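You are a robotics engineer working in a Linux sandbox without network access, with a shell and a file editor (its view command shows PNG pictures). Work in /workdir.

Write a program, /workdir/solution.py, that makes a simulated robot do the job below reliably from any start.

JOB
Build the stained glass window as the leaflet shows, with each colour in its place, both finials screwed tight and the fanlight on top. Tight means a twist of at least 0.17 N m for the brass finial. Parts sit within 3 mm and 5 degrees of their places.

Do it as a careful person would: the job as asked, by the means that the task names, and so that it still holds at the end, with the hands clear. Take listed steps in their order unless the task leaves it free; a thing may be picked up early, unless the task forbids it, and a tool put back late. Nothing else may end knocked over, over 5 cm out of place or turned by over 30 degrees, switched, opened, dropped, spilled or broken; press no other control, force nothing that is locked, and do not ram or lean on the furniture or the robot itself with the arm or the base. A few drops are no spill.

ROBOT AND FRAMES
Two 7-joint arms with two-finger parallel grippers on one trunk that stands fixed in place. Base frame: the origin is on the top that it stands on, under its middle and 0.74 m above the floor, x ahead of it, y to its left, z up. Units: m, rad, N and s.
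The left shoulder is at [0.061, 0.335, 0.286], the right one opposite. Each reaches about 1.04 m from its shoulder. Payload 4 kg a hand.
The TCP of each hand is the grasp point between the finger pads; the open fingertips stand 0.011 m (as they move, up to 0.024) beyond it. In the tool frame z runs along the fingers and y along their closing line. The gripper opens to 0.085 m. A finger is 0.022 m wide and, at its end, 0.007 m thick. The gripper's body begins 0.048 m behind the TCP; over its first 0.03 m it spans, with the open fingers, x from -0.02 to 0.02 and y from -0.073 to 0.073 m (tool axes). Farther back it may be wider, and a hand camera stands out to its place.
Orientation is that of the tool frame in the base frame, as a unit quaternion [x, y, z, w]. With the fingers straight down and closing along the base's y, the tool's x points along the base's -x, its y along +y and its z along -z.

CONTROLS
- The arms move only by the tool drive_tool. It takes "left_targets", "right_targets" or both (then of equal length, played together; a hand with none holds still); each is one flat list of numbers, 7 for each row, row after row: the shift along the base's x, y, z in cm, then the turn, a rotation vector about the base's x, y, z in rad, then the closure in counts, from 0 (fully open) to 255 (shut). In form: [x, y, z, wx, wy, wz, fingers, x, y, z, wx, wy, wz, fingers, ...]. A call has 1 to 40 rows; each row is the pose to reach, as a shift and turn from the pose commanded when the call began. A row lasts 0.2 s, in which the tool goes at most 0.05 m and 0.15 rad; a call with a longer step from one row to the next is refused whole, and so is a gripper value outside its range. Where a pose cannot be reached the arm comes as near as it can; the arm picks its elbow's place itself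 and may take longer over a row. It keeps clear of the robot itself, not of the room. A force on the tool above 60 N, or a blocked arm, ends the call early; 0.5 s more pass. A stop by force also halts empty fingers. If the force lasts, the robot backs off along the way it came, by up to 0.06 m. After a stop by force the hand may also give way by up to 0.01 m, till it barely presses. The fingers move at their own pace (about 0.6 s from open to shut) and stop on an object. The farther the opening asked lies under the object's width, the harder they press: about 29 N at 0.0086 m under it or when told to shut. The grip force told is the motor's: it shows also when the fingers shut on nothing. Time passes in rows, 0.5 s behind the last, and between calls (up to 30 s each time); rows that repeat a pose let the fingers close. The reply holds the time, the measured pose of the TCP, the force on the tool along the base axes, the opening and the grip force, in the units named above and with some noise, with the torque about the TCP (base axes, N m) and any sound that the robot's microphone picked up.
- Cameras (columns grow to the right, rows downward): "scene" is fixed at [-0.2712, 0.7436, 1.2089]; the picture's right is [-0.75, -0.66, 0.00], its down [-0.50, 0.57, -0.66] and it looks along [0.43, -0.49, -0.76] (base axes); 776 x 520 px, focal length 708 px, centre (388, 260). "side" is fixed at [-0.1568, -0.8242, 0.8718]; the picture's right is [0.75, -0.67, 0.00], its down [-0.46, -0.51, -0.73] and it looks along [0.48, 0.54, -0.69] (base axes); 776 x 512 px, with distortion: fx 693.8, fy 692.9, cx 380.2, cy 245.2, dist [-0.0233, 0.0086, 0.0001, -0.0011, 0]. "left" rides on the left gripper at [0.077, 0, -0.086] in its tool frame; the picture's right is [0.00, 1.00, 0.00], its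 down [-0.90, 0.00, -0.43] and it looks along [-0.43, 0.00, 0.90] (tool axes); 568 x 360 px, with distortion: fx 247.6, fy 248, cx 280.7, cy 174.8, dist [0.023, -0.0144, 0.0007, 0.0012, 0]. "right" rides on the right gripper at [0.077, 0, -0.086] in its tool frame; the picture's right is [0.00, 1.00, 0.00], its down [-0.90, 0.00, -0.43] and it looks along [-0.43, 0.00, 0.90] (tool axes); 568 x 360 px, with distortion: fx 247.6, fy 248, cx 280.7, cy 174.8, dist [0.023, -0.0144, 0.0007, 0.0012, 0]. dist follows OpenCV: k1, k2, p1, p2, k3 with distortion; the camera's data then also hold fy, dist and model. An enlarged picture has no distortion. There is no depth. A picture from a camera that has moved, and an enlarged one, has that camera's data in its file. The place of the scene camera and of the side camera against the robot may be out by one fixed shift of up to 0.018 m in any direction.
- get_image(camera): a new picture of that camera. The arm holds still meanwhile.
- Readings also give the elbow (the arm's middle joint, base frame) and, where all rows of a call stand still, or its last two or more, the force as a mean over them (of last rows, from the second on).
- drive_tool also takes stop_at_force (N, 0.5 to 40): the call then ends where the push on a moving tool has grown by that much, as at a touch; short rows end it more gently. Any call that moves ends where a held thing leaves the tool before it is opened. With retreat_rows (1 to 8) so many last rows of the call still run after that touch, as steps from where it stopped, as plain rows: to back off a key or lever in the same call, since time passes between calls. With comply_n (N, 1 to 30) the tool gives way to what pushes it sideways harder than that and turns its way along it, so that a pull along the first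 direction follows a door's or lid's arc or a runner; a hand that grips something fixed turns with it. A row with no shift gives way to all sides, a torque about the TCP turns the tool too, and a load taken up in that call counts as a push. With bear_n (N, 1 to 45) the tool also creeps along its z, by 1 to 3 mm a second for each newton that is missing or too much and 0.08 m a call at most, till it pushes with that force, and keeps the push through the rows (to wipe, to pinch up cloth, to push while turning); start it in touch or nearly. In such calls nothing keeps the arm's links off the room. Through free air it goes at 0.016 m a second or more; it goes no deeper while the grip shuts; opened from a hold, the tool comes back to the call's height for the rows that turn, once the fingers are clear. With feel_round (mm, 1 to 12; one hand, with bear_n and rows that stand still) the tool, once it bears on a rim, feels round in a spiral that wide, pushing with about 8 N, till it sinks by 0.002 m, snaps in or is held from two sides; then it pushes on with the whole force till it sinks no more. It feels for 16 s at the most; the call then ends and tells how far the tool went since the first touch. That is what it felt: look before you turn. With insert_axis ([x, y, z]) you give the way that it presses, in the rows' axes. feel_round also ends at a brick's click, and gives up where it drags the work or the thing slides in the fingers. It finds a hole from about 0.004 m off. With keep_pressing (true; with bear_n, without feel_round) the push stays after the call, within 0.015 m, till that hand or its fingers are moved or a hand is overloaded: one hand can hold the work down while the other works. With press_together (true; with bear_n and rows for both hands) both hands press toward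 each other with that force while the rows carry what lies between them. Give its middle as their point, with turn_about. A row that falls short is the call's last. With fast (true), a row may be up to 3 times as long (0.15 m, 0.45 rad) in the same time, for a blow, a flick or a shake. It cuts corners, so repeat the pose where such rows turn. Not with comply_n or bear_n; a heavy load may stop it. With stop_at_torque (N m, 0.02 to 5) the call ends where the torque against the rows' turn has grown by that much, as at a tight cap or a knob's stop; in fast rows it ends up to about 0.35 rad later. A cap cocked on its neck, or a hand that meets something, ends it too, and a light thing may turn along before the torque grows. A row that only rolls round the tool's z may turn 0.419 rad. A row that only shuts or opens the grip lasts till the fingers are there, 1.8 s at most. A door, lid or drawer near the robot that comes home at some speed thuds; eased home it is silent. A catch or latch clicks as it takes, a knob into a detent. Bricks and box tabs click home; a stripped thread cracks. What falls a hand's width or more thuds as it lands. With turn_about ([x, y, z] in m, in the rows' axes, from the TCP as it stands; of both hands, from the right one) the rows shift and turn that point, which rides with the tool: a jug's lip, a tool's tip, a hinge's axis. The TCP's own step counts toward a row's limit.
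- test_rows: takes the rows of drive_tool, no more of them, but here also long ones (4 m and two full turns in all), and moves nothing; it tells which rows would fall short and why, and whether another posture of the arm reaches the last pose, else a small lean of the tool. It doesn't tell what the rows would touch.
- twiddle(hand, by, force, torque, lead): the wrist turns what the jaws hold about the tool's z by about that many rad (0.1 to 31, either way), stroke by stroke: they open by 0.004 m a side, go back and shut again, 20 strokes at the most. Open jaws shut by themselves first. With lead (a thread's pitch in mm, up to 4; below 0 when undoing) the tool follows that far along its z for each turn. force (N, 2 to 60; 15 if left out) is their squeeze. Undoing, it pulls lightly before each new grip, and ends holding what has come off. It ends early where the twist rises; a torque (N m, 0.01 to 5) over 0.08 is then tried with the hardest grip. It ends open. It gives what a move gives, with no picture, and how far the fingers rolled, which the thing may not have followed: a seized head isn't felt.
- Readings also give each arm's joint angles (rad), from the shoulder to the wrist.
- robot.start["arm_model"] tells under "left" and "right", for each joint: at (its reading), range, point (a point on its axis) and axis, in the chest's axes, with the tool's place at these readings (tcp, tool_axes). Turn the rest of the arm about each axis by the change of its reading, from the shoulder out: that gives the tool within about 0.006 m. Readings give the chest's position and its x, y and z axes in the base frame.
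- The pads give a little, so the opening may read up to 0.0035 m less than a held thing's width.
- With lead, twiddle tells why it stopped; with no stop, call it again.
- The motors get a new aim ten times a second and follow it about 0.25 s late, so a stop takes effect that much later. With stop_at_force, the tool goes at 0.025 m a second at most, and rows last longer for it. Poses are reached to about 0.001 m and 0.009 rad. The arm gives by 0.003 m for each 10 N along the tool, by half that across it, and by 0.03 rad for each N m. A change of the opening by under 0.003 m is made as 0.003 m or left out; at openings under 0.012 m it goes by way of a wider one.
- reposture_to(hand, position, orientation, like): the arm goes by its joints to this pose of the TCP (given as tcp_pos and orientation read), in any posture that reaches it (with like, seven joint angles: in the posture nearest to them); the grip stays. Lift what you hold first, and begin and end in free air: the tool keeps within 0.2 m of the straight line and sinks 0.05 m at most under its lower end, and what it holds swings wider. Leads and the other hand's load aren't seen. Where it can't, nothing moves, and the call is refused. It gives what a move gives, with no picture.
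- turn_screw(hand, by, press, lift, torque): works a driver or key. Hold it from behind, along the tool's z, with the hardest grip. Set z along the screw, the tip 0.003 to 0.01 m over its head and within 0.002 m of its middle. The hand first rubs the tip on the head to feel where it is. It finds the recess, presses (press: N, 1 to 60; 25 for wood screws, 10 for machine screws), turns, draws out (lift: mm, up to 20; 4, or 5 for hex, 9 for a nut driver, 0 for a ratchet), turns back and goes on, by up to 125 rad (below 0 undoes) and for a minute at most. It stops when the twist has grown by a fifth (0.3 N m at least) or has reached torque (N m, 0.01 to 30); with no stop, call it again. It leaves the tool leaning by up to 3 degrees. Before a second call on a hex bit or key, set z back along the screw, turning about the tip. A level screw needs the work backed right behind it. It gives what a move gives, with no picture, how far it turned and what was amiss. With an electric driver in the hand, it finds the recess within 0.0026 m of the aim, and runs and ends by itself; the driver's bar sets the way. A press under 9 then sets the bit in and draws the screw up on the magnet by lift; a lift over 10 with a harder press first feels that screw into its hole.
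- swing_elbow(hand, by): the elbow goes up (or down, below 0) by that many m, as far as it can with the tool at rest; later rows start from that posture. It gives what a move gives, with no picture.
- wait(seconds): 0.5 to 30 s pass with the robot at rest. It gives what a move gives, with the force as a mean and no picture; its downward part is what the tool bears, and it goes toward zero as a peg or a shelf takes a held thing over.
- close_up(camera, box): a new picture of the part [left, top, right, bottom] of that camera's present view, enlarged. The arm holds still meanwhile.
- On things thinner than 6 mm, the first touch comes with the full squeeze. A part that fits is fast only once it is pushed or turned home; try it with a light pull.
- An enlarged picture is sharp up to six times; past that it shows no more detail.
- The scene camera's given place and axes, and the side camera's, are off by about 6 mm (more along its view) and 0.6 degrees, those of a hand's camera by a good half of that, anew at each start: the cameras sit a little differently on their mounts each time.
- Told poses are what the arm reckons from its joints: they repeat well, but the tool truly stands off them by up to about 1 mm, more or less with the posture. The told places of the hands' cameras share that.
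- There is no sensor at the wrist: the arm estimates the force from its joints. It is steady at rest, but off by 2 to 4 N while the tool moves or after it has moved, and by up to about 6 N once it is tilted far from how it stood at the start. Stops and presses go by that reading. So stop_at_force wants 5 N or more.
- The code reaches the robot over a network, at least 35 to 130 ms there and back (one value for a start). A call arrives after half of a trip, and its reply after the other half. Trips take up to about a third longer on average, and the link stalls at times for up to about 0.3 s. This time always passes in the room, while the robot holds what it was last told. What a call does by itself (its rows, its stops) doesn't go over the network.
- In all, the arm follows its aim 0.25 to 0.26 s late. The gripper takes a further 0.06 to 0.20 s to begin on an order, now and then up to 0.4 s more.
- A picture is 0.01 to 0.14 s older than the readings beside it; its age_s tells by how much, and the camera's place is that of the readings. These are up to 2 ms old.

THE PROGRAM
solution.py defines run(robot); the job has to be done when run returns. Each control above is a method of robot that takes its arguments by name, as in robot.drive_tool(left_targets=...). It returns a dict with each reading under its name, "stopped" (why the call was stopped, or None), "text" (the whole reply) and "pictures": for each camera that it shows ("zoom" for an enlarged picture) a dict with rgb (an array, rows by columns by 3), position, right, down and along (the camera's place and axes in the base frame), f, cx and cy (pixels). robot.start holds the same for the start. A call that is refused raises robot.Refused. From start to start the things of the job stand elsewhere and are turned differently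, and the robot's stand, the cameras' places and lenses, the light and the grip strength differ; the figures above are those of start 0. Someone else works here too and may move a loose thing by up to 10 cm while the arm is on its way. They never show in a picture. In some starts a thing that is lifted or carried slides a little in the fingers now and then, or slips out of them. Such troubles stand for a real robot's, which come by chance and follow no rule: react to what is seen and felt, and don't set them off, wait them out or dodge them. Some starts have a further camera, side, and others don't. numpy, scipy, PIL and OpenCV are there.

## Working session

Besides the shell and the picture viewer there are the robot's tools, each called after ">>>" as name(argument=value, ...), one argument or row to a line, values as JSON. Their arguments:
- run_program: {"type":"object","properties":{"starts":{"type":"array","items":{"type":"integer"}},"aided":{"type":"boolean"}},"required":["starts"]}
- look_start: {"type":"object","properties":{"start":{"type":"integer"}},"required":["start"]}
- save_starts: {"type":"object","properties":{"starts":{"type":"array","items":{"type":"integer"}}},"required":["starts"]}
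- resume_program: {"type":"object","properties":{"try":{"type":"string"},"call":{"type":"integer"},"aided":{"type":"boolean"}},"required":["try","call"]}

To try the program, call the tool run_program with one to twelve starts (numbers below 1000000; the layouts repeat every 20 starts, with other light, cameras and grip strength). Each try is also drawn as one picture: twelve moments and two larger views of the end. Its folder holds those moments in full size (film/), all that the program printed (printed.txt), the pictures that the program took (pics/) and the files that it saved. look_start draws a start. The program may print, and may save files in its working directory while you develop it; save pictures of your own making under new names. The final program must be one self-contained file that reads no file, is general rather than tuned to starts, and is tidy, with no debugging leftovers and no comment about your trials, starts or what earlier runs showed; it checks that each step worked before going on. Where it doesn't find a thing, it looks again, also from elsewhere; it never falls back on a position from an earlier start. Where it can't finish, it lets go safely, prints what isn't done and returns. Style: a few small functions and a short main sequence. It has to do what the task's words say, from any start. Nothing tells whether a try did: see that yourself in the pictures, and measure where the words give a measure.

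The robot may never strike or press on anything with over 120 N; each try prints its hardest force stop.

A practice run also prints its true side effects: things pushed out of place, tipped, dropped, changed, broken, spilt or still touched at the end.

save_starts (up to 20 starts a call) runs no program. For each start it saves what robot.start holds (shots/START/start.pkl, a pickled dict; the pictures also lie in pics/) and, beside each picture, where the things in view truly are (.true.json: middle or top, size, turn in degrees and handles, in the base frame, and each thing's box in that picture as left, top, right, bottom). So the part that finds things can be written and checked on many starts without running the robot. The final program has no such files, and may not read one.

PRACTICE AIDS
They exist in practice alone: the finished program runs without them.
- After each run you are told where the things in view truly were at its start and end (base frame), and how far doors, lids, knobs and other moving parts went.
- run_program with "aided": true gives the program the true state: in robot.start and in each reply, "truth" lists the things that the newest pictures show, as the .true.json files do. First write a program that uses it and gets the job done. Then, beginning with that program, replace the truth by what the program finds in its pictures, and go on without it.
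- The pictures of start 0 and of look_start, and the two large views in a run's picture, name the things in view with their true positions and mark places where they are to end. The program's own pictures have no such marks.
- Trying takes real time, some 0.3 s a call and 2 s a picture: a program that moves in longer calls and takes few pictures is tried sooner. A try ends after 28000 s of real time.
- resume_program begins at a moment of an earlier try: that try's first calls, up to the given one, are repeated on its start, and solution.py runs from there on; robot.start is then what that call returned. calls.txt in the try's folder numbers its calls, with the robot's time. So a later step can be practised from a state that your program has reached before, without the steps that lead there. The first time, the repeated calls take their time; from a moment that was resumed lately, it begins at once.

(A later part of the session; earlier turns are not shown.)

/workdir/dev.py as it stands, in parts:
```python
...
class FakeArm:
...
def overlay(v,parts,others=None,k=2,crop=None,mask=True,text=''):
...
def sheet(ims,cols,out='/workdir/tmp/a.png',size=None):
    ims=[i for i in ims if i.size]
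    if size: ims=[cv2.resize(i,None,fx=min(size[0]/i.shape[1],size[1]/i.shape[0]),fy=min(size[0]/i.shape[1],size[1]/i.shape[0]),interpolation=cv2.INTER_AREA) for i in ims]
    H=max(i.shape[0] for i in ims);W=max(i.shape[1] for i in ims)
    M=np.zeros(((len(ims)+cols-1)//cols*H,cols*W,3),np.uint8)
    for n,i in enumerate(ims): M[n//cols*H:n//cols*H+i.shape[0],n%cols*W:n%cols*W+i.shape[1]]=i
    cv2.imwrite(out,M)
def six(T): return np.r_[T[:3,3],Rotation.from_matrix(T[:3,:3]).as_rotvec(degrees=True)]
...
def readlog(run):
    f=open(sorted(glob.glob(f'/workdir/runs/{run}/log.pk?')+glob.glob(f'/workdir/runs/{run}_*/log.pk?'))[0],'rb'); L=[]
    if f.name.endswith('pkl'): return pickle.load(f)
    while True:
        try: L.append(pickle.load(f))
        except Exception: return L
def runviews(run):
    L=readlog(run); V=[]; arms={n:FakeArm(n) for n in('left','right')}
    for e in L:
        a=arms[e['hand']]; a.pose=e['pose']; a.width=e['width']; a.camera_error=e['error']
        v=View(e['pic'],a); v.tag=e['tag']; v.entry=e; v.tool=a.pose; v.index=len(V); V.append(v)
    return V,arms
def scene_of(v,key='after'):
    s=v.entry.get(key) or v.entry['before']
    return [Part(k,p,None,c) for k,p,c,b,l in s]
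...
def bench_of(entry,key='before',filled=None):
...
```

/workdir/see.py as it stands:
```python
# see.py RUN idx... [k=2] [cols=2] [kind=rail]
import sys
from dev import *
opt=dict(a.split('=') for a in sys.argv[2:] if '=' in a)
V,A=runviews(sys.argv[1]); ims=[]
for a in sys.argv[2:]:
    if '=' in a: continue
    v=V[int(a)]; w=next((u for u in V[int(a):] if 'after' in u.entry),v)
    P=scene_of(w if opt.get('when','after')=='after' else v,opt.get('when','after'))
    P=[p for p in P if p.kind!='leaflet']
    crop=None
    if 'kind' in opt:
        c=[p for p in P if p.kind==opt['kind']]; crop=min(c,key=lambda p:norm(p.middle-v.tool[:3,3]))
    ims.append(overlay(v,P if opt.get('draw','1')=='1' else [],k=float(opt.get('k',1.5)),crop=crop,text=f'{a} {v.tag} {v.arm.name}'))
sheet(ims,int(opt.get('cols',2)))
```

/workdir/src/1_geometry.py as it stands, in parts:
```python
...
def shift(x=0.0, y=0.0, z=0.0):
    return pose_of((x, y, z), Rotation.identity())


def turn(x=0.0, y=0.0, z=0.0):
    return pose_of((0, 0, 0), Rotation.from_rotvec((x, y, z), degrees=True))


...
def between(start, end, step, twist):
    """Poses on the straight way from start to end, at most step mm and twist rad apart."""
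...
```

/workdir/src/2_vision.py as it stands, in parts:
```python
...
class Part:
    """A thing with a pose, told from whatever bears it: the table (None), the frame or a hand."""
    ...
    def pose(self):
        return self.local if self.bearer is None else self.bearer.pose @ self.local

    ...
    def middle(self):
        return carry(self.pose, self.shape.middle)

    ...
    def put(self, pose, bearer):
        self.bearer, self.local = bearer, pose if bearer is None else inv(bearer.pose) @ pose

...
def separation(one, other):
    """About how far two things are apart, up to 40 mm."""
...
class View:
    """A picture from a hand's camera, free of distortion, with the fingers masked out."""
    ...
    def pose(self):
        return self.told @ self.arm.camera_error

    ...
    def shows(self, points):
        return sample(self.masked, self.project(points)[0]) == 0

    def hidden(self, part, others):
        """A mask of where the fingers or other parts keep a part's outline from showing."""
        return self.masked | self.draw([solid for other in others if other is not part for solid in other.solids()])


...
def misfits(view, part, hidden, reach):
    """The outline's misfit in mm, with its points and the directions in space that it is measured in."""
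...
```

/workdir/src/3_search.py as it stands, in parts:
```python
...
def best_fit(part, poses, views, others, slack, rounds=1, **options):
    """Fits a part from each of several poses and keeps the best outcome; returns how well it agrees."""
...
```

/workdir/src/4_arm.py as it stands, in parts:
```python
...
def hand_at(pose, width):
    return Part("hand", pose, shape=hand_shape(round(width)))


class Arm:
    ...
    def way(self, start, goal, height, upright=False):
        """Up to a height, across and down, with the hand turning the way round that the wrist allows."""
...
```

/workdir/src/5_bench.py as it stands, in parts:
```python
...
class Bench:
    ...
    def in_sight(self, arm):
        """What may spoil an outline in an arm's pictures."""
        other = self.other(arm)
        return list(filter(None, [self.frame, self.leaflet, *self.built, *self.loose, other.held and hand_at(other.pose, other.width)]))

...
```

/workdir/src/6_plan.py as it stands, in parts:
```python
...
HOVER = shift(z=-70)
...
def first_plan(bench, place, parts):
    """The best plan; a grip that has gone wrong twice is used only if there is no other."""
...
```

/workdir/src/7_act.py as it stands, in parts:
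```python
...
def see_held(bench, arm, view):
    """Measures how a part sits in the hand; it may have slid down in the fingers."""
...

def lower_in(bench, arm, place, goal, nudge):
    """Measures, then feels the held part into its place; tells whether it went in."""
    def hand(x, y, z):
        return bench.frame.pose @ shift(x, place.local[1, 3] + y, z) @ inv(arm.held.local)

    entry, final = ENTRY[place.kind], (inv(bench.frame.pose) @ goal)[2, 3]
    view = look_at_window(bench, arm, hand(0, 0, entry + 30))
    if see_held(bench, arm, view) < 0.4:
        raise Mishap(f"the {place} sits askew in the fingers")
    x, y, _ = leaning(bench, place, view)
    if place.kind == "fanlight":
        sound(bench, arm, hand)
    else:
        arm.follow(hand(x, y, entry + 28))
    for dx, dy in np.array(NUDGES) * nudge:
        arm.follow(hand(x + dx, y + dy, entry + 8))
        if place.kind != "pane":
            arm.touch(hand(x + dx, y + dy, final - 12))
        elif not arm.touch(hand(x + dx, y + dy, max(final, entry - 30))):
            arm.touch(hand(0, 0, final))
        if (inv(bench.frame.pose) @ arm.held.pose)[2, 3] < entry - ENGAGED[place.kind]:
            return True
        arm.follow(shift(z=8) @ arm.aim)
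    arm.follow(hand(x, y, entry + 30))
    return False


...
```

```bash
cd /workdir && W=220 ./pr 020_start2 | grep -A22 "place fanlight" | head -40; W=220 ./pr 020_start1 | grep -A16 "place fanlight" | head -30;  W=220 ./pr 020_start8 | grep -A16 "place fanlight" | head -30; cat tmp/t21.py
```

```text
#903 t=1466 ==== place fanlight [  0. 194.]
#914 t=1472 inspected fanlight q 0.92 moved [-0.3 -0.3  0.3] turned 1 1 up [-0. -0.  1.]  pics 154 156
#915 t=1472 pick left fanlight [495. 311.  52.] build approach [ 0.  0. -1.] cam [ 0. -1. -0.] goal [392.  29. 194.]
#921 t=1481 picked w=6.1
#926 t=1486    frame q 0.95 moved [1.41 0.16 0.04 0.15] pic 157
#926 t=1486    held q 0.94 moved [-0.51  0.27 -0.    0.    0.04 -0.06] 
#928 t=1490     drive_tool stopped in row 1 (left hand): the force on the tool changed by as much []
#929 t=1491    sounded [-0.    0.   -1.32]
#931 t=1494     drive_tool stopped in row 1 (left hand): the force on the tool changed by as much []
#931 t=1494    in [-0.25  0.98 -0.24]
#936 t=1498    frame q 0.96 moved [-0.2   0.09  0.02  0.05] pic 158
#936 t=1498    NOT FILLED q 0.11 
the fanlight does not sit in its place
#1000 t=1576 sits in survey fanlight False 0.21
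#1000 t=1576 survey: frame [392.53  28.86  -2.72] leaflet [ 529.68 -416.26   -0.14] 0 loose of 1 pic 176
#1000 t=1576 ==== place fanlight [  0. 194.]
no fanlight is found within reach
#1062 t=1646 sits in survey fanlight False 0.23
#1062 t=1646 survey: frame [393.22  29.08  -2.43] leaflet [ 529.68 -416.26   -0.14] 0 loose of 1 pic 194
#1062 t=1646 ==== place fanlight [  0. 194.]
no fanlight is found within reach
#1124 t=1714 sits in survey fanlight False 0.18
#1124 t=1714 survey: frame [392.34  29.2   -2.5 ] leaflet [ 529.68 -416.26   -0.14] 0 loose of 1 pic 212
#1124 t=1714 ==== place fanlight [  0. 194.]
no fanlight is found within reach
#1186 t=1782 sits in survey fanlight False 0.2
#1186 t=1782 survey: frame [392.86  28.91  -2.51] leaflet [ 529.68 -416.26   -0.14] 0 loose of 1 pic 230
#1186 t=1782 ==== place fanlight [  0. 194.]
no fanlight is found within reach
#1248 t=1854 sits in survey fanlight False 0.38
#1248 t=1854 survey: frame [392.27  28.9   -2.59] leaflet [ 529.68 -416.26   -0.14] 0 loose of 1 pic 248
#1248 t=1854 ==== place fanlight [  0. 194.]
no fanlight is found within reach
#1310 t=1923 sits in survey fanlight False 0.24
#1310 t=1923 survey: frame [392.6   28.92  -2.57] leaflet [ 529.68 -416.26   -0.14] 0 loose of 1 pic 266
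#1310 t=1923 ==== place fanlight [  0. 194.]
no fanlight is found within reach
#1372 t=1992 sits in survey fanlight False 0.21
#1372 t=1992 survey: frame [392.69  29.16  -2.52] leaflet [ 529.68 -416.26   -0.14] 0 loose of 1 pic 284
#1372 t=1992 ==== place fanlight [  0. 194.]
#1124 t=1660 ==== place fanlight [  0. 194.]
#1137 t=1676 inspected fanlight q 0.94 moved [ 0.3 -0.1  0.9] turned 0 0 up [ 0. -0.  1.]  pics 190 192
#1138 t=1676 pick left fanlight [495. 260.  53.] build approach [-0.  0. -1.] cam [-0. -1. -0.] goal [381. -30. 195.]
#1144 t=1684 picked w=6.1
#1149 t=1689    frame q 0.9 moved [-0.63  0.01  0.   -0.05] pic 193
#1149 t=1689    held q 0.95 moved [-0.01  0.39 -0.    0.    0.03 -0.01] 
#1151 t=1694     drive_tool stopped in row 1 (left hand): the force on the tool changed by as much []
#1152 t=1695    sounded [ 0.01  0.01 -1.78]
#1154 t=1698     drive_tool stopped in row 1 (left hand): the force on the tool changed by as much []
#1154 t=1698    in [ 1.21  0.64 -1.2 ]
#1159 t=1701    frame q 0.93 moved [-0.08  0.01  0.   -0.03] pic 194
#1159 t=1701    filled q 0.81 
The window is built.
real 2955
peak MB 262 cpu 205
#1575 t=1766 ==== place fanlight [  0. 194.]
#1586 t=1772 inspected fanlight q 0.93 moved [0.9 0.2 0. ] turned 0 0 up [0. 0. 1.]  pics 226 228
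#1587 t=1772 pick left fanlight [495. 311.  51.] build approach [ 0.  0. -1.] cam [ 0. -1. -0.] goal [392.  26. 194.]
#1593 t=1780 picked w=6.1
#1598 t=1785    frame q 0.96 moved [-0.01  0.09  0.02  0.08] pic 229
#1598 t=1785    held q 0.95 moved [-0.08  0.26 -0.    0.   -0.05 -0.01] 
#1600 t=1788     drive_tool stopped in row 1 (left hand): the force on the tool changed by as much []
#1601 t=1789    sounded [-0.   -0.    0.07]
#1603 t=1792     drive_tool stopped in row 1 (left hand): the force on the tool changed by as much []
#1603 t=1792    in [0.04 0.46 0.08]
#1608 t=1795    frame q 0.93 moved [-0.19  0.03  0.01 -0.01] pic 230
#1608 t=1795    filled q 0.83 
The window is built.
real 3298
peak MB 262 cpu 255
import sys
from dev import *
V,A=runviews('018_start2')
P=scene_of(V[110],'after'); fr=P[0]
for name,vs in (('filled',[V[92]]),('survey',V[93:111]),('survey2',V[111:129])):
    f=Part('fanlight',shift(z=194.3),fr)
    vs=[v for v in vs if v.shows([f.middle]).all()]
    q=best_fit(f,[fr.pose@shift(z=194.3)@turn(y=a) for a in (-6,-3,0,3,6)],vs,P,(0.3,3,3 if len(vs)>1 else .1,.3,5,.3),pivot=(0,0,0))
    print(name,len(vs),round(q,2),six(f.local))
ims=[overlay(v,[f],P+[f],k=4,crop=f) for v in vs]
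sheet(ims,4,size=(420,420))
```

```bash
cd /workdir && cat > tmp/t25.py <<'E'
import sys
from dev import *
run=sys.argv[1]; i0=int(sys.argv[2])
V,A=runviews(run)
P=scene_of(V[i0],'after'); fr=P[0]
ims=[]
for name,vs in (('filled',[V[i0]]),('survey',V[i0+1:i0+19]),('survey2',V[i0+19:i0+37])):
    f=Part('fanlight',shift(z=194.3),fr)
    vs=[v for v in vs if v.shows([f.middle]).all()]
    if not vs: continue
    q=best_fit(f,[fr.pose@shift(z=194.3)@turn(y=a) for a in (-12,-8,-4,0,4,8,12)],vs,P,(0.3,3,3 if len(vs)>1 else .1,.3,5,.3),pivot=(0,0,0))
    print(name,len(vs),round(q,2),six(f.local))
    ims+=[overlay(v,[f],P+[f],k=4,crop=f) for v in vs[:4]]
sheet(ims[:9],3,size=(420,420))
E
./py tmp/t25.py 020_start2 158
```

```text
filled 1 0.72 [ -0.05   1.97 194.3   -0.02  -6.38   0.05]
survey 6 0.88 [  0.11  -0.33 194.39  -0.05  -8.19   0.6 ]
survey2 6 0.92 [  0.4   -0.04 193.83  -0.02  -8.03   0.44]
```

View /workdir/tmp/a.png

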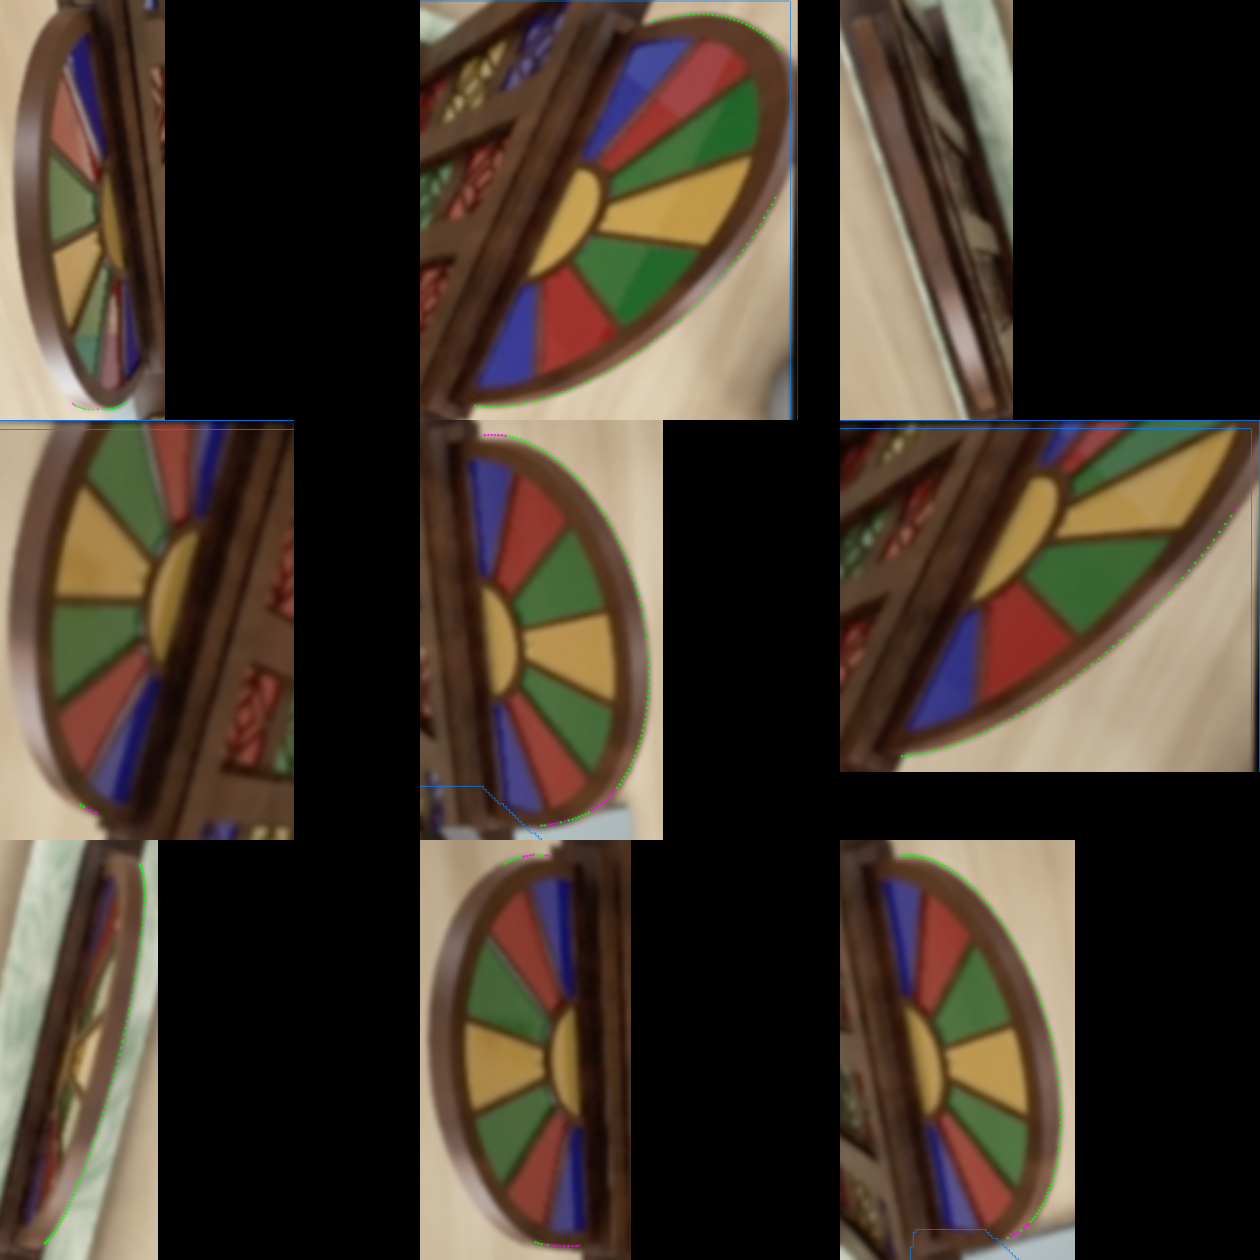

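```bash
cd /workdir && cat tmp/t23.py; for r in 020_start4 020_start7 020_start8; do ./pr $r | grep -B1 "held q 0.[0-4]" | cut -c1-150; done
```

```text
import sys
from dev import *
# held views: overlay nominal ('before') held pose and refit
run=sys.argv[1]; L=readlog(run); ims=[]
for i in map(int,sys.argv[2:]):
    e=L[i]; a=FakeArm(e['hand']); a.pose=e['pose']; a.width=e['width']; a.camera_error=e['error']; v=View(e['pic'],a); v.entry=e
    P=scene_of(v,'before'); k=[n for n,s in enumerate(e['before']) if s[3]==e['hand']][0]; p=P[k]; p.put(a.pose@e['before'][k][4],a); a.held=p
    if p.kind=='rail' and run<'020': p.local=p.local@shift(z=-2.2)
    ims.append(overlay(v,[p],P,k=3,text=f'{i} nominal')[:1000,560:1130])
    b=types.SimpleNamespace(in_sight=lambda arm:P); m=p.local
    q=see_held(b,a,v); print(i,p,q,six(inv(m)@p.local))
    ims.append(overlay(v,[p],P,k=3)[:1000,560:1130])
sheet(ims,6,size=(330,600))
#413 t=492    frame q 0.88 moved [-0.01  0.06  0.02 -0.05] pic 76
#413 t=492    held q 0.22 moved [ 0.37 -0.1   0.39 -0.02 -0.07  0.13] 
--
#505 t=605    frame q 0.84 moved [-0.12  0.09  0.02  0.06] pic 98
#505 t=605    held q 0.35 moved [ 0.39 -0.2   0.47 -0.04 -0.05  0.15] 
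#370 t=438    frame q 0.77 moved [-0.69 -0.26 -0.01  0.02] pic 71
#370 t=438    held q 0.28 moved [-0.49  0.03  2.11  0.01  0.13 -0.18] 
--
#462 t=549    frame q 0.82 moved [ 0.35  0.02 -0.   -0.12] pic 93
#462 t=549    held q 0.42 moved [-0.6   0.04 -0.    0.02  0.14 -0.22] 
--
#628 t=746    frame q 0.59 moved [0.16 0.12 0.03 0.01] pic 125
#628 t=746    held q 0.28 moved [ 0.04 -0.01  1.72 -0.   -0.01  0.02] 
#205 t=287    frame q 0.77 moved [ 1.28 -0.17 -0.01  0.01] pic 46
#205 t=287    held q 0.34 moved [ 0.14  0.05  0.31  0.02 -0.02  0.05] 
--
#434 t=551    frame q 0.76 moved [1.01 0.07 0.01 0.1 ] pic 91
#434 t=551    held q 0.48 moved [ 0.24  0.07 -0.27  0.03 -0.05  0.09] 
--
#499 t=624    frame q 0.79 moved [-0.21  0.16  0.03  0.01] pic 101
#499 t=624    held q 0.4 moved [ 0.04  0.03 -0.56  0.01  0.    0.02] 
--
#591 t=748    frame q 0.8 moved [ 0.9  -0.02 -0.01 -0.19] pic 123
#591 t=748    held q 0.34 moved [ 0.25 -0.02  0.31 -0.   -0.04  0.1 ] 
--
#788 t=961    frame q 0.72 moved [ 1.63  0.3   0.02 -0.2 ] pic 161
#788 t=961    held q 0.37 moved [ 0.29  0.04 -0.24  0.01 -0.08  0.1 ] 
--
#878 t=1070    frame q 0.72 moved [ 1.69  0.12  0.01 -0.2 ] pic 183
#878 t=1070    held q 0.49 moved [ 0.23  0.09  0.21  0.03 -0.03  0.09] 
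--
#909 t=1101    frame q 0.69 moved [ 0.44 -0.02  0.03 -0.06] pic 188
#909 t=1101    held q 0.4 moved [ 0.22  0.36 -2.18  0.13 -0.04  0.09] 
```

```bash
cd /workdir && ./py tmp/t23.py 020_start8 46 123 161 && cp tmp/a.png tmp/b.png && ./py tmp/t23.py 020_start4 76 98 && cp tmp/a.png tmp/c.png && ./py tmp/t23.py 020_start7 71 125 && python3 -c "
import cv2,numpy as np
b,c,a=[cv2.imread(f'tmp/{n}.png') for n in 'bca']
print(a.shape,b.shape,c.shape)
w=b.shape[1]//6
cv2.imwrite('tmp/a.png',np.vstack([b[100:500],np.hstack([c[100:500,:4*w],a[100:500,:2*w]])]))"
```

```text
46 red pane 0.3404255319148936 [ 0.14  0.05  0.31  0.02 -0.02  0.05]
123 green pane 0.34146341463414637 [ 0.25 -0.02  0.31 -0.   -0.04  0.1 ]
161 blue pane 0.3673469387755102 [ 0.29  0.04 -0.24  0.01 -0.08  0.1 ]
76 green pane 0.21951219512195122 [ 0.37 -0.1   0.39 -0.02 -0.07  0.13]
98 green pane 0.3488372093023256 [ 0.39 -0.2   0.47 -0.04 -0.05  0.15]
71 green pane 0.28205128205128205 [-0.49  0.03  2.11  0.01  0.13 -0.18]
125 yellow pane 0.28 [ 0.04 -0.01  1.72 -0.   -0.01  0.02]
(579, 1980, 3) (579, 1980, 3) (579, 1980, 3)
```

View /workdir/tmp/a.png

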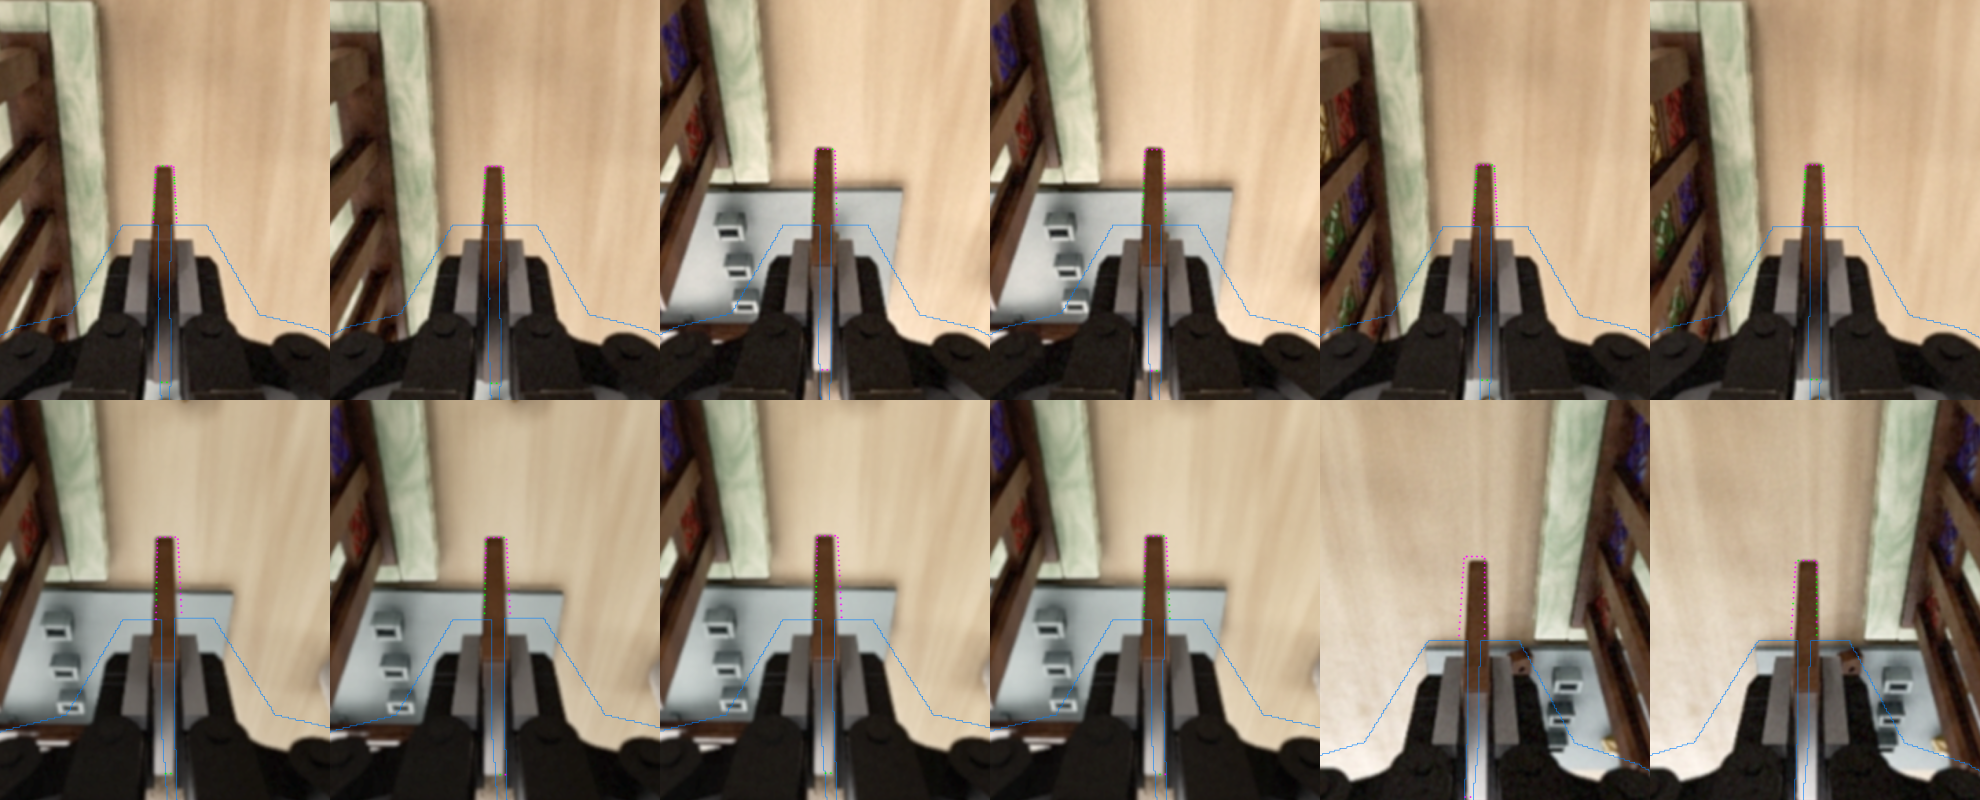

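```bash
cd /workdir && cat > tmp/t26.py <<'E'
import sys
from dev import *
for run in sys.argv[1:]:
  L=readlog(run); res=[]
  for i,e in enumerate(L):
    if e['tag']!='lower_in': continue
    ks=[n for n,s in enumerate(e['before']) if s[3]==e['hand']]
    if not ks or e['before'][ks[0]][0]!='pane': continue
    a=FakeArm(e['hand']); a.pose=e['pose']; a.width=e['width']; a.camera_error=e['error']; v=View(e['pic'],a); v.entry=e
    P=scene_of(v,'before'); k=ks[0]; p=P[k]; p.put(a.pose@e['before'][k][4],a); a.held=p
    b=types.SimpleNamespace(in_sight=lambda arm:P)
    q=see_held(b,a,v)
    off,pts,d,sc=misfits(v,p,v.hidden(p,P),2.0)
    dl=d@p.pose[:3,:3]
    res.append([q,np.nanmedian(off[dl[:,0]>.7]),np.nanmedian(off[dl[:,0]<-.7]),np.nanmedian(off[abs(dl[:,0])<.5]),np.isnan(off).mean(),len(off),a.width])
  res=np.array(res); print(run,len(res),np.nanmedian(res,0),np.nanmin(res[:,0]))
E
./py tmp/t26.py 020_start1 020_start2 020_start4 020_start5 020_start7 020_start8 2>&1 | grep -v Warn
```

```text
  res.append([q,np.nanmedian(off[dl[:,0]>.7]),np.nanmedian(off[dl[:,0]<-.7]),np.nanmedian(off[abs(dl[:,0])<.5]),np.isnan(off).mean(),len(off),a.width])
020_start1 12 [ 0.66 -0.22 -0.26 -0.01  0.25 41.    6.1 ] 0.42105263157894735
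020_start2 12 [ 0.83 -0.47 -0.13  0.03  0.06 40.5   6.1 ] 0.5714285714285714
020_start4 14 [ 0.8   0.04 -0.58  0.03  0.1  39.    5.9 ] 0.21951219512195122
020_start5 12 [ 0.89 -0.11 -0.4   0.02  0.   41.    5.9 ] 0.7804878048780488
020_start7 13 [ 0.67 -0.49  0.14 -0.08  0.15 38.    6.  ] 0.28
020_start8 16 [ 0.55 -0.02 -0.46 -0.    0.36 42.    6.1 ] 0.3404255319148936
```

```bash
cd /workdir && cat > tmp/t27.py <<'E'
import sys
from dev import *
import dev
orig=dev.edge_offsets
def variant(mode):
    def f(view,pixels,normals,reach,kind):
        return orig(view,pixels,normals,reach,'slot' if mode and kind!='finial' else kind)
    return f
for run in sys.argv[1:]:
  L=readlog(run); res={}
  for i,e in enumerate(L):
    if e['tag']!='lower_in': continue
    ks=[n for n,s in enumerate(e['before']) if s[3]==e['hand']]
    if not ks: continue
    a=FakeArm(e['hand']); a.pose=e['pose']; a.width=e['width']; a.camera_error=e['error']; v=View(e['pic'],a); v.entry=e
    row=[]
    for mode in (0,1):
        dev.edge_offsets=variant(mode)
        P=scene_of(v,'before'); k=ks[0]; p=P[k]; p.put(a.pose@e['before'][k][4],a); a.held=p; m=p.local
        q=see_held(types.SimpleNamespace(in_sight=lambda arm:P),a,v)
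        row+=[q,*six(inv(m)@p.local)[:3]]
    res.setdefault(p.kind,[]).append(row)
  for k,r in res.items():
    r=np.array(r)
    if k=='pane': print(run,k,'minq',r[:,[0,4]].min(0),'max|d|',abs(r[:,[1,2,3,5,6,7]]).max(0))
    elif k!='finial':
        for x in r: print(run,k,x)
E
./py tmp/t27.py 020_start1 020_start2 020_start4 020_start5 020_start7 020_start8 2>&1 | grep -v Warn
```

```text
020_start1 bar [ 0.86  0.05  0.37 -6.58  0.87  0.06 -0.13 -1.88]
020_start1 bar [ 0.89  0.28 -0.03 -1.7   0.89  0.26 -0.03 -1.67]
020_start1 bar [ 0.92 -0.25 -0.09 -1.53  0.92 -0.26 -0.11 -1.54]
020_start1 pane minq [0.42 0.85] max|d| [0.26 0.65 2.41 0.27 0.65 1.98]
020_start1 rail [ 0.88 -0.01  0.2  -0.52  0.89 -0.01  0.2  -0.56]
020_start1 fanlight [ 0.95 -0.01  0.39 -0.    0.94 -0.01  0.41 -0.  ]
020_start2 bar [ 0.78 -0.46  0.02 -1.27  0.91 -0.48 -0.08 -1.34]
020_start2 bar [ 0.87 -0.81  0.31 -0.35  0.88 -0.97  0.38 -1.97]
020_start2 bar [ 0.83 -0.58  0.05 -1.32  0.85 -0.55  0.04 -1.34]
020_start2 pane minq [0.57 0.79] max|d| [0.79 0.35 1.09 0.8  0.34 1.1 ]
020_start2 rail [ 0.93 -0.63  0.18 -1.2   0.93 -0.63  0.18 -1.2 ]
020_start2 fanlight [ 0.94 -0.51  0.27 -0.    0.93 -0.5   0.26 -0.  ]
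020_start4 bar [ 0.82  0.73 -0.18 -1.18  0.86  0.74 -0.23 -1.22]
020_start4 bar [ 0.82  0.79  0.09 -1.35  0.83  0.79  0.09 -1.35]
020_start4 bar [ 0.84  0.94  0.11 -9.14  0.84  0.93  0.13 -8.88]
020_start4 pane minq [0.22 0.49] max|d| [0.61 0.42 2.48 0.63 0.73 2.7 ]
020_start4 rail [0.93 1.88 1.59 0.09 0.93 1.9  1.56 0.16]
020_start4 rail [ 0.92 -0.26 -0.21  1.23  0.92 -0.26 -0.21  1.23]
020_start5 bar [ 0.87 -0.01  0.04 -1.36  0.88 -0.    0.05 -1.39]
020_start5 bar [ 0.86  0.2   0.16 -5.78  0.87  0.21  0.06 -1.16]
020_start5 bar [ 0.87 -0.01 -0.   -1.74  0.86 -0.02 -0.01 -1.68]
020_start5 pane minq [0.78 0.77] max|d| [0.44 0.7  2.77 0.44 0.7  2.77]
020_start5 rail [ 0.84  0.23  0.41 -0.83  0.8   0.23  0.47 -1.07]
020_start7 bar [ 0.89 -0.49  0.03 -2.94  0.9  -0.47 -0.08 -1.84]
020_start7 bar [ 0.86 -0.52 -0.16 -1.21  0.91 -0.53 -0.19 -1.24]
020_start7 bar [ 0.92  0.26  0.24 -7.49  0.89  0.26  0.32 -6.66]
020_start7 pane minq [0.28 0.43] max|d| [0.88 0.69 8.3  0.9  0.42 2.95]
020_start8 bar [ 0.86 -0.07 -0.09 -1.83  0.88 -0.06 -0.07 -1.87]
020_start8 bar [ 0.86 -0.54  0.17 -6.93  0.89 -0.54  0.29 -7.57]
020_start8 bar [  0.84  -0.79   0.36 -12.04   0.85  -0.79   0.35  -9.25]
020_start8 pane minq [0.34 0.76] max|d| [0.42 0.45 2.18 0.45 0.58 2.07]
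020_start8 rail [ 0.86 -0.03 -0.29  0.22  0.72 -0.03 -0.29  0.47]
020_start8 fanlight [ 0.95 -0.08  0.26 -0.    0.95 -0.08  0.26 -0.  ]
```

```bash
cd /workdir && cat tmp/t24.py; W=200 ./pr 020_start7 | grep -v "frame q\|changed by as much" | sed -n '/#4[5-9][0-9]/,/#900/p' | cut -c1-190 | head -70
```

```text
from dev import *
L=readlog('018_start11'); b=bench_of(L[56],'after'); arm=b.arms[0]
part=min((p for p in b.loose if p.kind=='finial'),key=lambda p:p.middle[1])
place=[p for p in b.open_places if p.kind=='finial'][0]
plan=first_plan(b,place,[part]); print(plan.purpose,six(plan.hand),six(arm.aim))
goal=plan.hand@HOVER
def worst(pose): 
    h=hand_at(pose,40); return min((round(separation(h,t)),t.kind) for t in b.in_sight(arm)+b.fixtures)
for start in (arm.aim,arm.rest):
  for h in (0,200,440):
    path=arm.way(start,goal,h); print(h,[worst(p) for a,c in zip([start]+path,path) for p in between(a,c,60,.4)])
for r in ('018_start11','018_start1','017_start7'):
    V,A=runviews(r); print(Space(V[:18]).table[[0,-1]]); del V
#451 t=536 inspected green pane q 0.89 moved [-0.2  0.3  2.7] turned 2 1 up [-0.01  0.01  1.  ]  pics 90 92
#452 t=536 pick right green pane [ 241. -425.   32.] build approach [ 0.    0.25 -0.97] cam [-0.01 -0.97 -0.25] goal [280. -10. 115.]
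#458 t=544 picked w=6.0
#462 t=549    held q 0.42 moved [-0.6   0.04 -0.    0.02  0.14 -0.22] 
#462 t=549    lean [-1.43  1.05]
#466 t=555    in [-0.28  0.06 34.74]
#471 t=559    filled q 0.72 
#471 t=559 ==== place green pane [30.25 80.  ]
#474 t=560     unreachable: right hand would fall short: row 18, 19 (row 18: joint 6 at its end (1 is at the shoulder); short by 0.004 m a
#486 t=572 inspected green pane q 0.77 moved [0.9 1.3 1. ] turned 3 3 up [-0.02 -0.01  1.  ]  pics 95 97
#487 t=572 pick right green pane [ 167. -424.   32.] build approach [ 0.    0.51 -0.86] cam [-0.01 -0.86 -0.51] goal [281.  52. 120.]
#493 t=579 picked w=6.0
#498 t=587    held q 0.8 moved [-0.19  0.09  1.04 -0.07  0.05 -0.07] 
#498 t=587    lean [-1.51  1.16]
#502 t=593     drive_tool stopped in row 1 (right hand): the force on the tool changed by as muc []
#502 t=593    in [-0.17  0.42 48.88]
#507 t=596    filled q 0.71 
#507 t=596 ==== place yellow pane [90.75 80.  ]
#520 t=609 inspected yellow pane q 0.85 moved [-0.1  0.8  3.3] turned 2 2 up [0.01 0.   1.  ]  pics 100 102
#521 t=609 pick right yellow pane [ 241. -343.   33.] build approach [-0.01  0.5  -0.87] cam [ 0.01 -0.87 -0.5 ] goal [280. 112. 120.]
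#527 t=616 picked w=6.0
#532 t=622    held q 0.6 moved [-0.09  0.08  1.62 -0.03  0.03 -0.03] 
#532 t=622    lean [-0.42  1.29]
#534 t=624     drive_tool  ['right hand out of reach, approached as far as the arm can: row 1 (row 1: joint 1, 7 at its end (1 is at the shoulder); short by 0.011 m and 0.0 rad)']
#535 t=624     drive_tool  ['right hand out of reach, approached as far as the arm can: row 1 (row 1: joint 1, 7 at its end (1 is at the shoulder); short by 0.009 m and 0.017 rad)']
the right arm was held up on its way
#537 t=626 set down yellow pane [ 241.67 -343.17    7.56    0.1     0.05    0.77]
#541 t=633     drive_tool stopped in row 2 (right hand): the force on the tool changed by as muc []
#605 t=708 sits in survey yellow pane False 0.05
#605 t=708 survey: frame [279.86  20.82   0.13] leaflet [ 439.72 -419.67    0.93] 9 loose of 9 pic 121
#605 t=708      rail [348. 350.  23.] up [-0.22  0.01  0.98] 0.72 
#605 t=708      fanlight [394. 311.  52.] up [0. 0. 1.] 0.93 
#605 t=708      finial [222. 262.  19.] up [-0.99  0.11 -0.03] 0.9 
#605 t=708      finial [219. 370.  20.] up [ 0.8  -0.6   0.02] 0.86 
#605 t=708 ==== place yellow pane [90.75 80.  ]
#616 t=733 inspected yellow pane q 0.85 moved [-2.   0.3  1.5] turned 3 3 up [-0.01  0.01  1.  ]  pics 122 124
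#617 t=733 pick right yellow pane [ 239. -343.   31.] build approach [-0.01  0.49 -0.87] cam [ 0.02 -0.87 -0.49] goal [280. 111. 120.]
#623 t=740 picked w=6.0
#628 t=746    held q 0.28 moved [ 0.04 -0.01  1.72 -0.   -0.01  0.02] 
the yellow pane sits askew in the fingers
#630 t=748 set down yellow pane [ 239.1  -343.56    6.13   -0.34    0.24    0.99]
#635 t=756     drive_tool stopped in row 2 (right hand): the force on the tool changed by as muc []
#699 t=822 sits in survey yellow pane False 0.06
#699 t=822 survey: frame [280.01  20.39   0.14] leaflet [ 439.72 -419.67    0.93] 9 loose of 9 pic 143
#699 t=822      rail [348. 349.  23.] up [-0.21  0.01  0.98] 0.76 
#699 t=822      fanlight [394. 310.  52.] up [-0. -0.  1.] 0.91 
#699 t=822      finial [222. 262.  20.] up [-0.99  0.1  -0.13] 0.88 
#699 t=822      finial [219. 370.  21.] up [ 0.81 -0.58 -0.03] 0.83 
#699 t=822 ==== place yellow pane [90.75 80.  ]
#711 t=844 inspected yellow pane q 0.95 moved [-0.4 -0.8  1.9] turned 1 3 up [ 0.04 -0.03  1.  ]  pics 144 146
#713 t=844 pick right yellow pane [ 239. -345.   31.] build approach [-0.01  0.53 -0.85] cam [-0.01  0.85  0.53] goal [280. 111. 120.]
#719 t=852 picked w=6.0
#724 t=858    held q 0.69 moved [ 0.15  0.69 -8.3  -0.11  0.04 -0.07] 
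#724 t=858    lean [0.06 0.33]
#728 t=865    in [ 0.16  0.88 40.07]
#733 t=868    filled q 0.74 
#733 t=868 ==== place blue pane [-90.75 130.  ]
#746 t=881 inspected blue pane q 0.81 moved [ 0.8 -0.2  2.9] turned 2 2 up [-0.03 -0.    1.  ]  pics 149 151
#747 t=881 pick right blue pane [ 315. -343.   32.] build approach [-0.  0. -1.] cam [ 0.02 -1.   -0.  ] goal [281. -70. 130.]
#753 t=888 picked w=6.0
#756 t=892    held q 0.65 moved [-0.53  0.37  2.79  0.11  0.11 -0.2 ] 
#756 t=892    lean [-0.55 -0.54]
#760 t=898    in [0.14 0.66 1.74]
#765 t=901    filled q 0.76 
#765 t=901 ==== place red pane [-30.25 130.  ]
#776 t=909 inspected red pane q 0.88 moved [-1.2  0.3  3.6] turned 2 2 up [0.02 0.   1.  ]  pics 154 156
#777 t=909 pick right red pane [ 314. -423.   33.] build approach [ 0. -0. -1.] cam [ 0.04 -1.    0.  ] goal [280.  -9. 130.]
#783 t=917 picked w=6.0
#786 t=920    held q 0.82 moved [-0.88  0.5   1.19  0.18  0.18 -0.33] 
#786 t=920    lean [-1.03  0.42]
```

View /workdir/runs/020_start7/film.png

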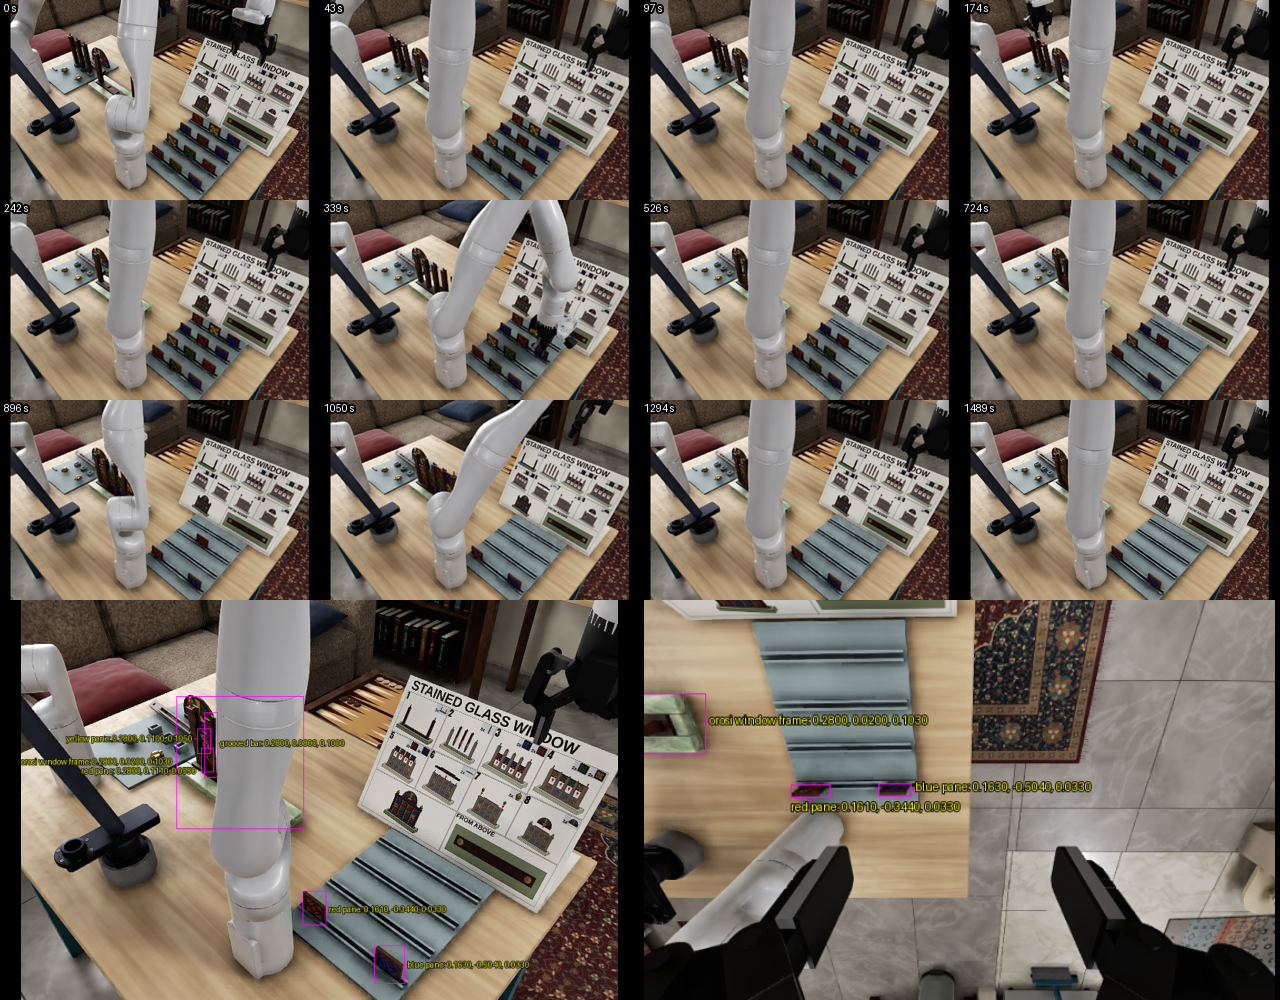

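```bash
cd /workdir && W=200 ./pr 020_start7 | grep -v "frame q\|changed by as much" | sed -n '/#79[0-9]/,/#9[5-9][0-9]/p' | cut -c1-190 | head -20; W=200 ./pr 020_start4 | grep -v "frame q\|changed by as much" | grep -A30 -m1 "place finial" | cut -c1-190
```

```text
#790 t=926    in [ 0.39 -0.    1.15]
#795 t=929    filled q 0.75 
#795 t=929 ==== place red pane [ 30.25 130.  ]
no red pane is found within reach
#859 t=1001 survey: frame [280.35  20.19   0.26] leaflet [ 439.72 -419.67    0.93] 6 loose of 6 pic 176
#859 t=1001      rail [346. 350.  21.] up [-0.49  0.02  0.87] 0.8 
#859 t=1001      fanlight [394. 311.  52.] up [0. 0. 1.] 0.92 
#859 t=1001      finial [222. 262.  19.] up [-0.99  0.11 -0.05] 0.94 
#859 t=1001      finial [219. 370.  19.] up [ 0.82 -0.57 -0.01] 0.85 
#859 t=1001 ==== place red pane [ 30.25 130.  ]
no red pane is found within reach
#921 t=1072 survey: frame [280.32  20.51   0.28] leaflet [ 439.72 -419.67    0.93] 6 loose of 6 pic 194
#921 t=1072      rail [346. 350.  22.] up [-0.51  0.03  0.86] 0.86 
#921 t=1072      fanlight [394. 310.  52.] up [-0. -0.  1.] 0.91 
#921 t=1072      finial [223. 262.  20.] up [-0.99  0.1  -0.07] 0.92 
#921 t=1072      finial [219. 369.  19.] up [ 0.8  -0.59  0.01] 0.88 
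#921 t=1072 ==== place red pane [ 30.25 130.  ]
no red pane is found within reach
#983 t=1144 survey: frame [279.95  20.49   0.12] leaflet [ 439.72 -419.67    0.93] 6 loose of 6 pic 212
#848 t=990 ==== place finial [-125.  194.]
the left arm has no clear way
#914 t=1058 survey: frame [391.22  24.81   1.25] leaflet [ 527.8  -404.83    1.17] 3 loose of 3 pic 170
#914 t=1058      fanlight [496. 309.  51.] up [ 0. -0.  1.] 0.94 
#914 t=1058      finial [267.  24.  12.] up [-0.76 -0.65 -0.06] 0.93 
#914 t=1058      finial [319. 349.  20.] up [-0.23  0.95 -0.2 ] 0.79 
#914 t=1058 ==== place finial [-125.  194.]
the left arm has no clear way
#978 t=1125 survey: frame [391.46  24.91   1.17] leaflet [ 527.8  -404.83    1.17] 3 loose of 3 pic 188
#978 t=1125      fanlight [497. 309.  50.] up [ 0.01 -0.    1.  ] 0.9 
#978 t=1125      finial [268.  24.  12.] up [-0.77 -0.62 -0.14] 0.81 
#978 t=1125      finial [319. 349.  21.] up [-0.21  0.95 -0.21] 0.8 
#978 t=1125 ==== place finial [-125.  194.]
the left arm has no clear way
#1042 t=1195 survey: frame [391.22  24.77   1.09] leaflet [ 527.8  -404.83    1.17] 3 loose of 3 pic 206
#1042 t=1195      fanlight [497. 310.  50.] up [0. 0. 1.] 0.93 
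#1042 t=1195      finial [268.  24.  12.] up [-0.78 -0.61 -0.16] 0.83 
#1042 t=1195      finial [319. 349.  20.] up [-0.23  0.96 -0.14] 0.82 
#1042 t=1195 ==== place finial [-125.  194.]
the left arm has no clear way
#1106 t=1270 survey: frame [391.58  24.33   1.16] leaflet [ 527.8  -404.83    1.17] 3 loose of 3 pic 224
#1106 t=1270      fanlight [497. 309.  51.] up [ 0.01 -0.    1.  ] 0.91 
#1106 t=1270      finial [268.  24.  12.] up [-0.77 -0.63 -0.08] 0.88 
#1106 t=1270      finial [319. 349.  20.] up [-0.27  0.95 -0.17] 0.87 
#1106 t=1270 ==== place finial [-125.  194.]
#1110 t=1270     unreachable: left hand would fall short: row 29, 32 (row 29: joint 6 at its end (1 is at the shoulder); short by 0.003 m an
the left arm has no clear way
#1181 t=1339 survey: frame [391.35  24.69   1.2 ] leaflet [ 527.8  -404.83    1.17] 3 loose of 3 pic 242
#1181 t=1339      fanlight [497. 310.  51.] up [ 0. -0.  1.] 0.93 
#1181 t=1339      finial [268.  24.  12.] up [-0.78 -0.62 -0.03] 0.82 
#1181 t=1339      finial [320. 349.  20.] up [-0.23  0.95 -0.19] 0.79 
```

```bash
cd /workdir && cat > tmp/t28.py <<'E'
from dev import *
L=readlog('020_start4'); b=bench_of(L[170],'after'); arm=b.arms[0]
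for a in b.arms: a.pose=a.aim=a.rest
part=min((p for p in b.loose if p.kind=='finial'),key=lambda p:p.middle[1])
place=[p for p in b.open_places if p.kind=='finial'][0]
plan=first_plan(b,place,[part]); print(plan.arm.name,plan.purpose,six(plan.hand),plan.hand[:3,2],plan.hand[:3,0])
goal=plan.hand@HOVER
def worst(pose): 
    h=hand_at(pose,40); return min((round(separation(h,t)),t.kind) for t in b.in_sight(arm)+b.fixtures)
for start in (arm.rest,):
  for up in (0,1):
   for h in (0,200,440):
    path=arm.way(start,goal,h,up); print(up,h,[worst(p) for a,c in zip([start]+path,path) for p in between(a,c,60,.4)])
E
./py tmp/t28.py; ./py see.py 020_start4 162 163 164 165 k=1 draw=0
```

```text
left set down [ 257.23   14.55   22.53 -133.1   -47.34  -76.69] [ 0.67  0.55 -0.5 ] [0.39 0.32 0.87]
0 0 [(40, 'bar'), (40, 'bar'), (40, 'bar'), (40, 'bar'), (40, 'bar'), (38, 'robot'), (22, 'robot'), (27, 'robot'), (6, 'robot'), (-57, 'robot'), (-56, 'robot'), (-49, 'robot'), (-6, 'robot'), (14, 'robot'), (14, 'robot')]
0 200 [(40, 'bar'), (40, 'bar'), (40, 'bar'), (40, 'bar'), (40, 'bar'), (40, 'bar'), (40, 'bar'), (26, 'robot'), (-37, 'robot'), (-54, 'robot'), (-57, 'robot'), (-9, 'robot'), (14, 'robot'), (14, 'robot'), (14, 'robot'), (14, 'robot')]
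0 440 [(40, 'bar'), (40, 'bar'), (40, 'bar'), (40, 'bar'), (40, 'bar'), (40, 'bar'), (40, 'bar'), (-8, 'robot'), (-57, 'robot'), (-59, 'robot'), (-14, 'robot'), (35, 'robot'), (36, 'robot'), (36, 'robot'), (35, 'robot'), (22, 'robot'), (13, 'robot'), (13, 'robot'), (14, 'robot')]
1 0 [(40, 'bar'), (40, 'bar'), (40, 'bar'), (40, 'bar'), (40, 'bar'), (40, 'bar'), (40, 'bar'), (40, 'bar'), (40, 'bar'), (40, 'bar'), (7, 'robot'), (-57, 'robot'), (-45, 'robot'), (-3, 'robot'), (14, 'robot'), (14, 'robot')]
1 200 [(40, 'bar'), (40, 'bar'), (40, 'bar'), (40, 'bar'), (40, 'bar'), (40, 'bar'), (40, 'bar'), (40, 'bar'), (40, 'bar'), (-29, 'robot'), (-59, 'robot'), (-10, 'robot'), (14, 'robot'), (14, 'robot'), (14, 'robot'), (14, 'robot')]
1 440 [(40, 'bar'), (40, 'bar'), (40, 'bar'), (40, 'bar'), (40, 'bar'), (40, 'bar'), (40, 'bar'), (40, 'bar'), (40, 'bar'), (-8, 'robot'), (-51, 'robot'), (-10, 'robot'), (35, 'robot'), (36, 'robot'), (36, 'robot'), (35, 'robot'), (22, 'robot'), (13, 'robot'), (13, 'robot'), (14, 'robot')]
```

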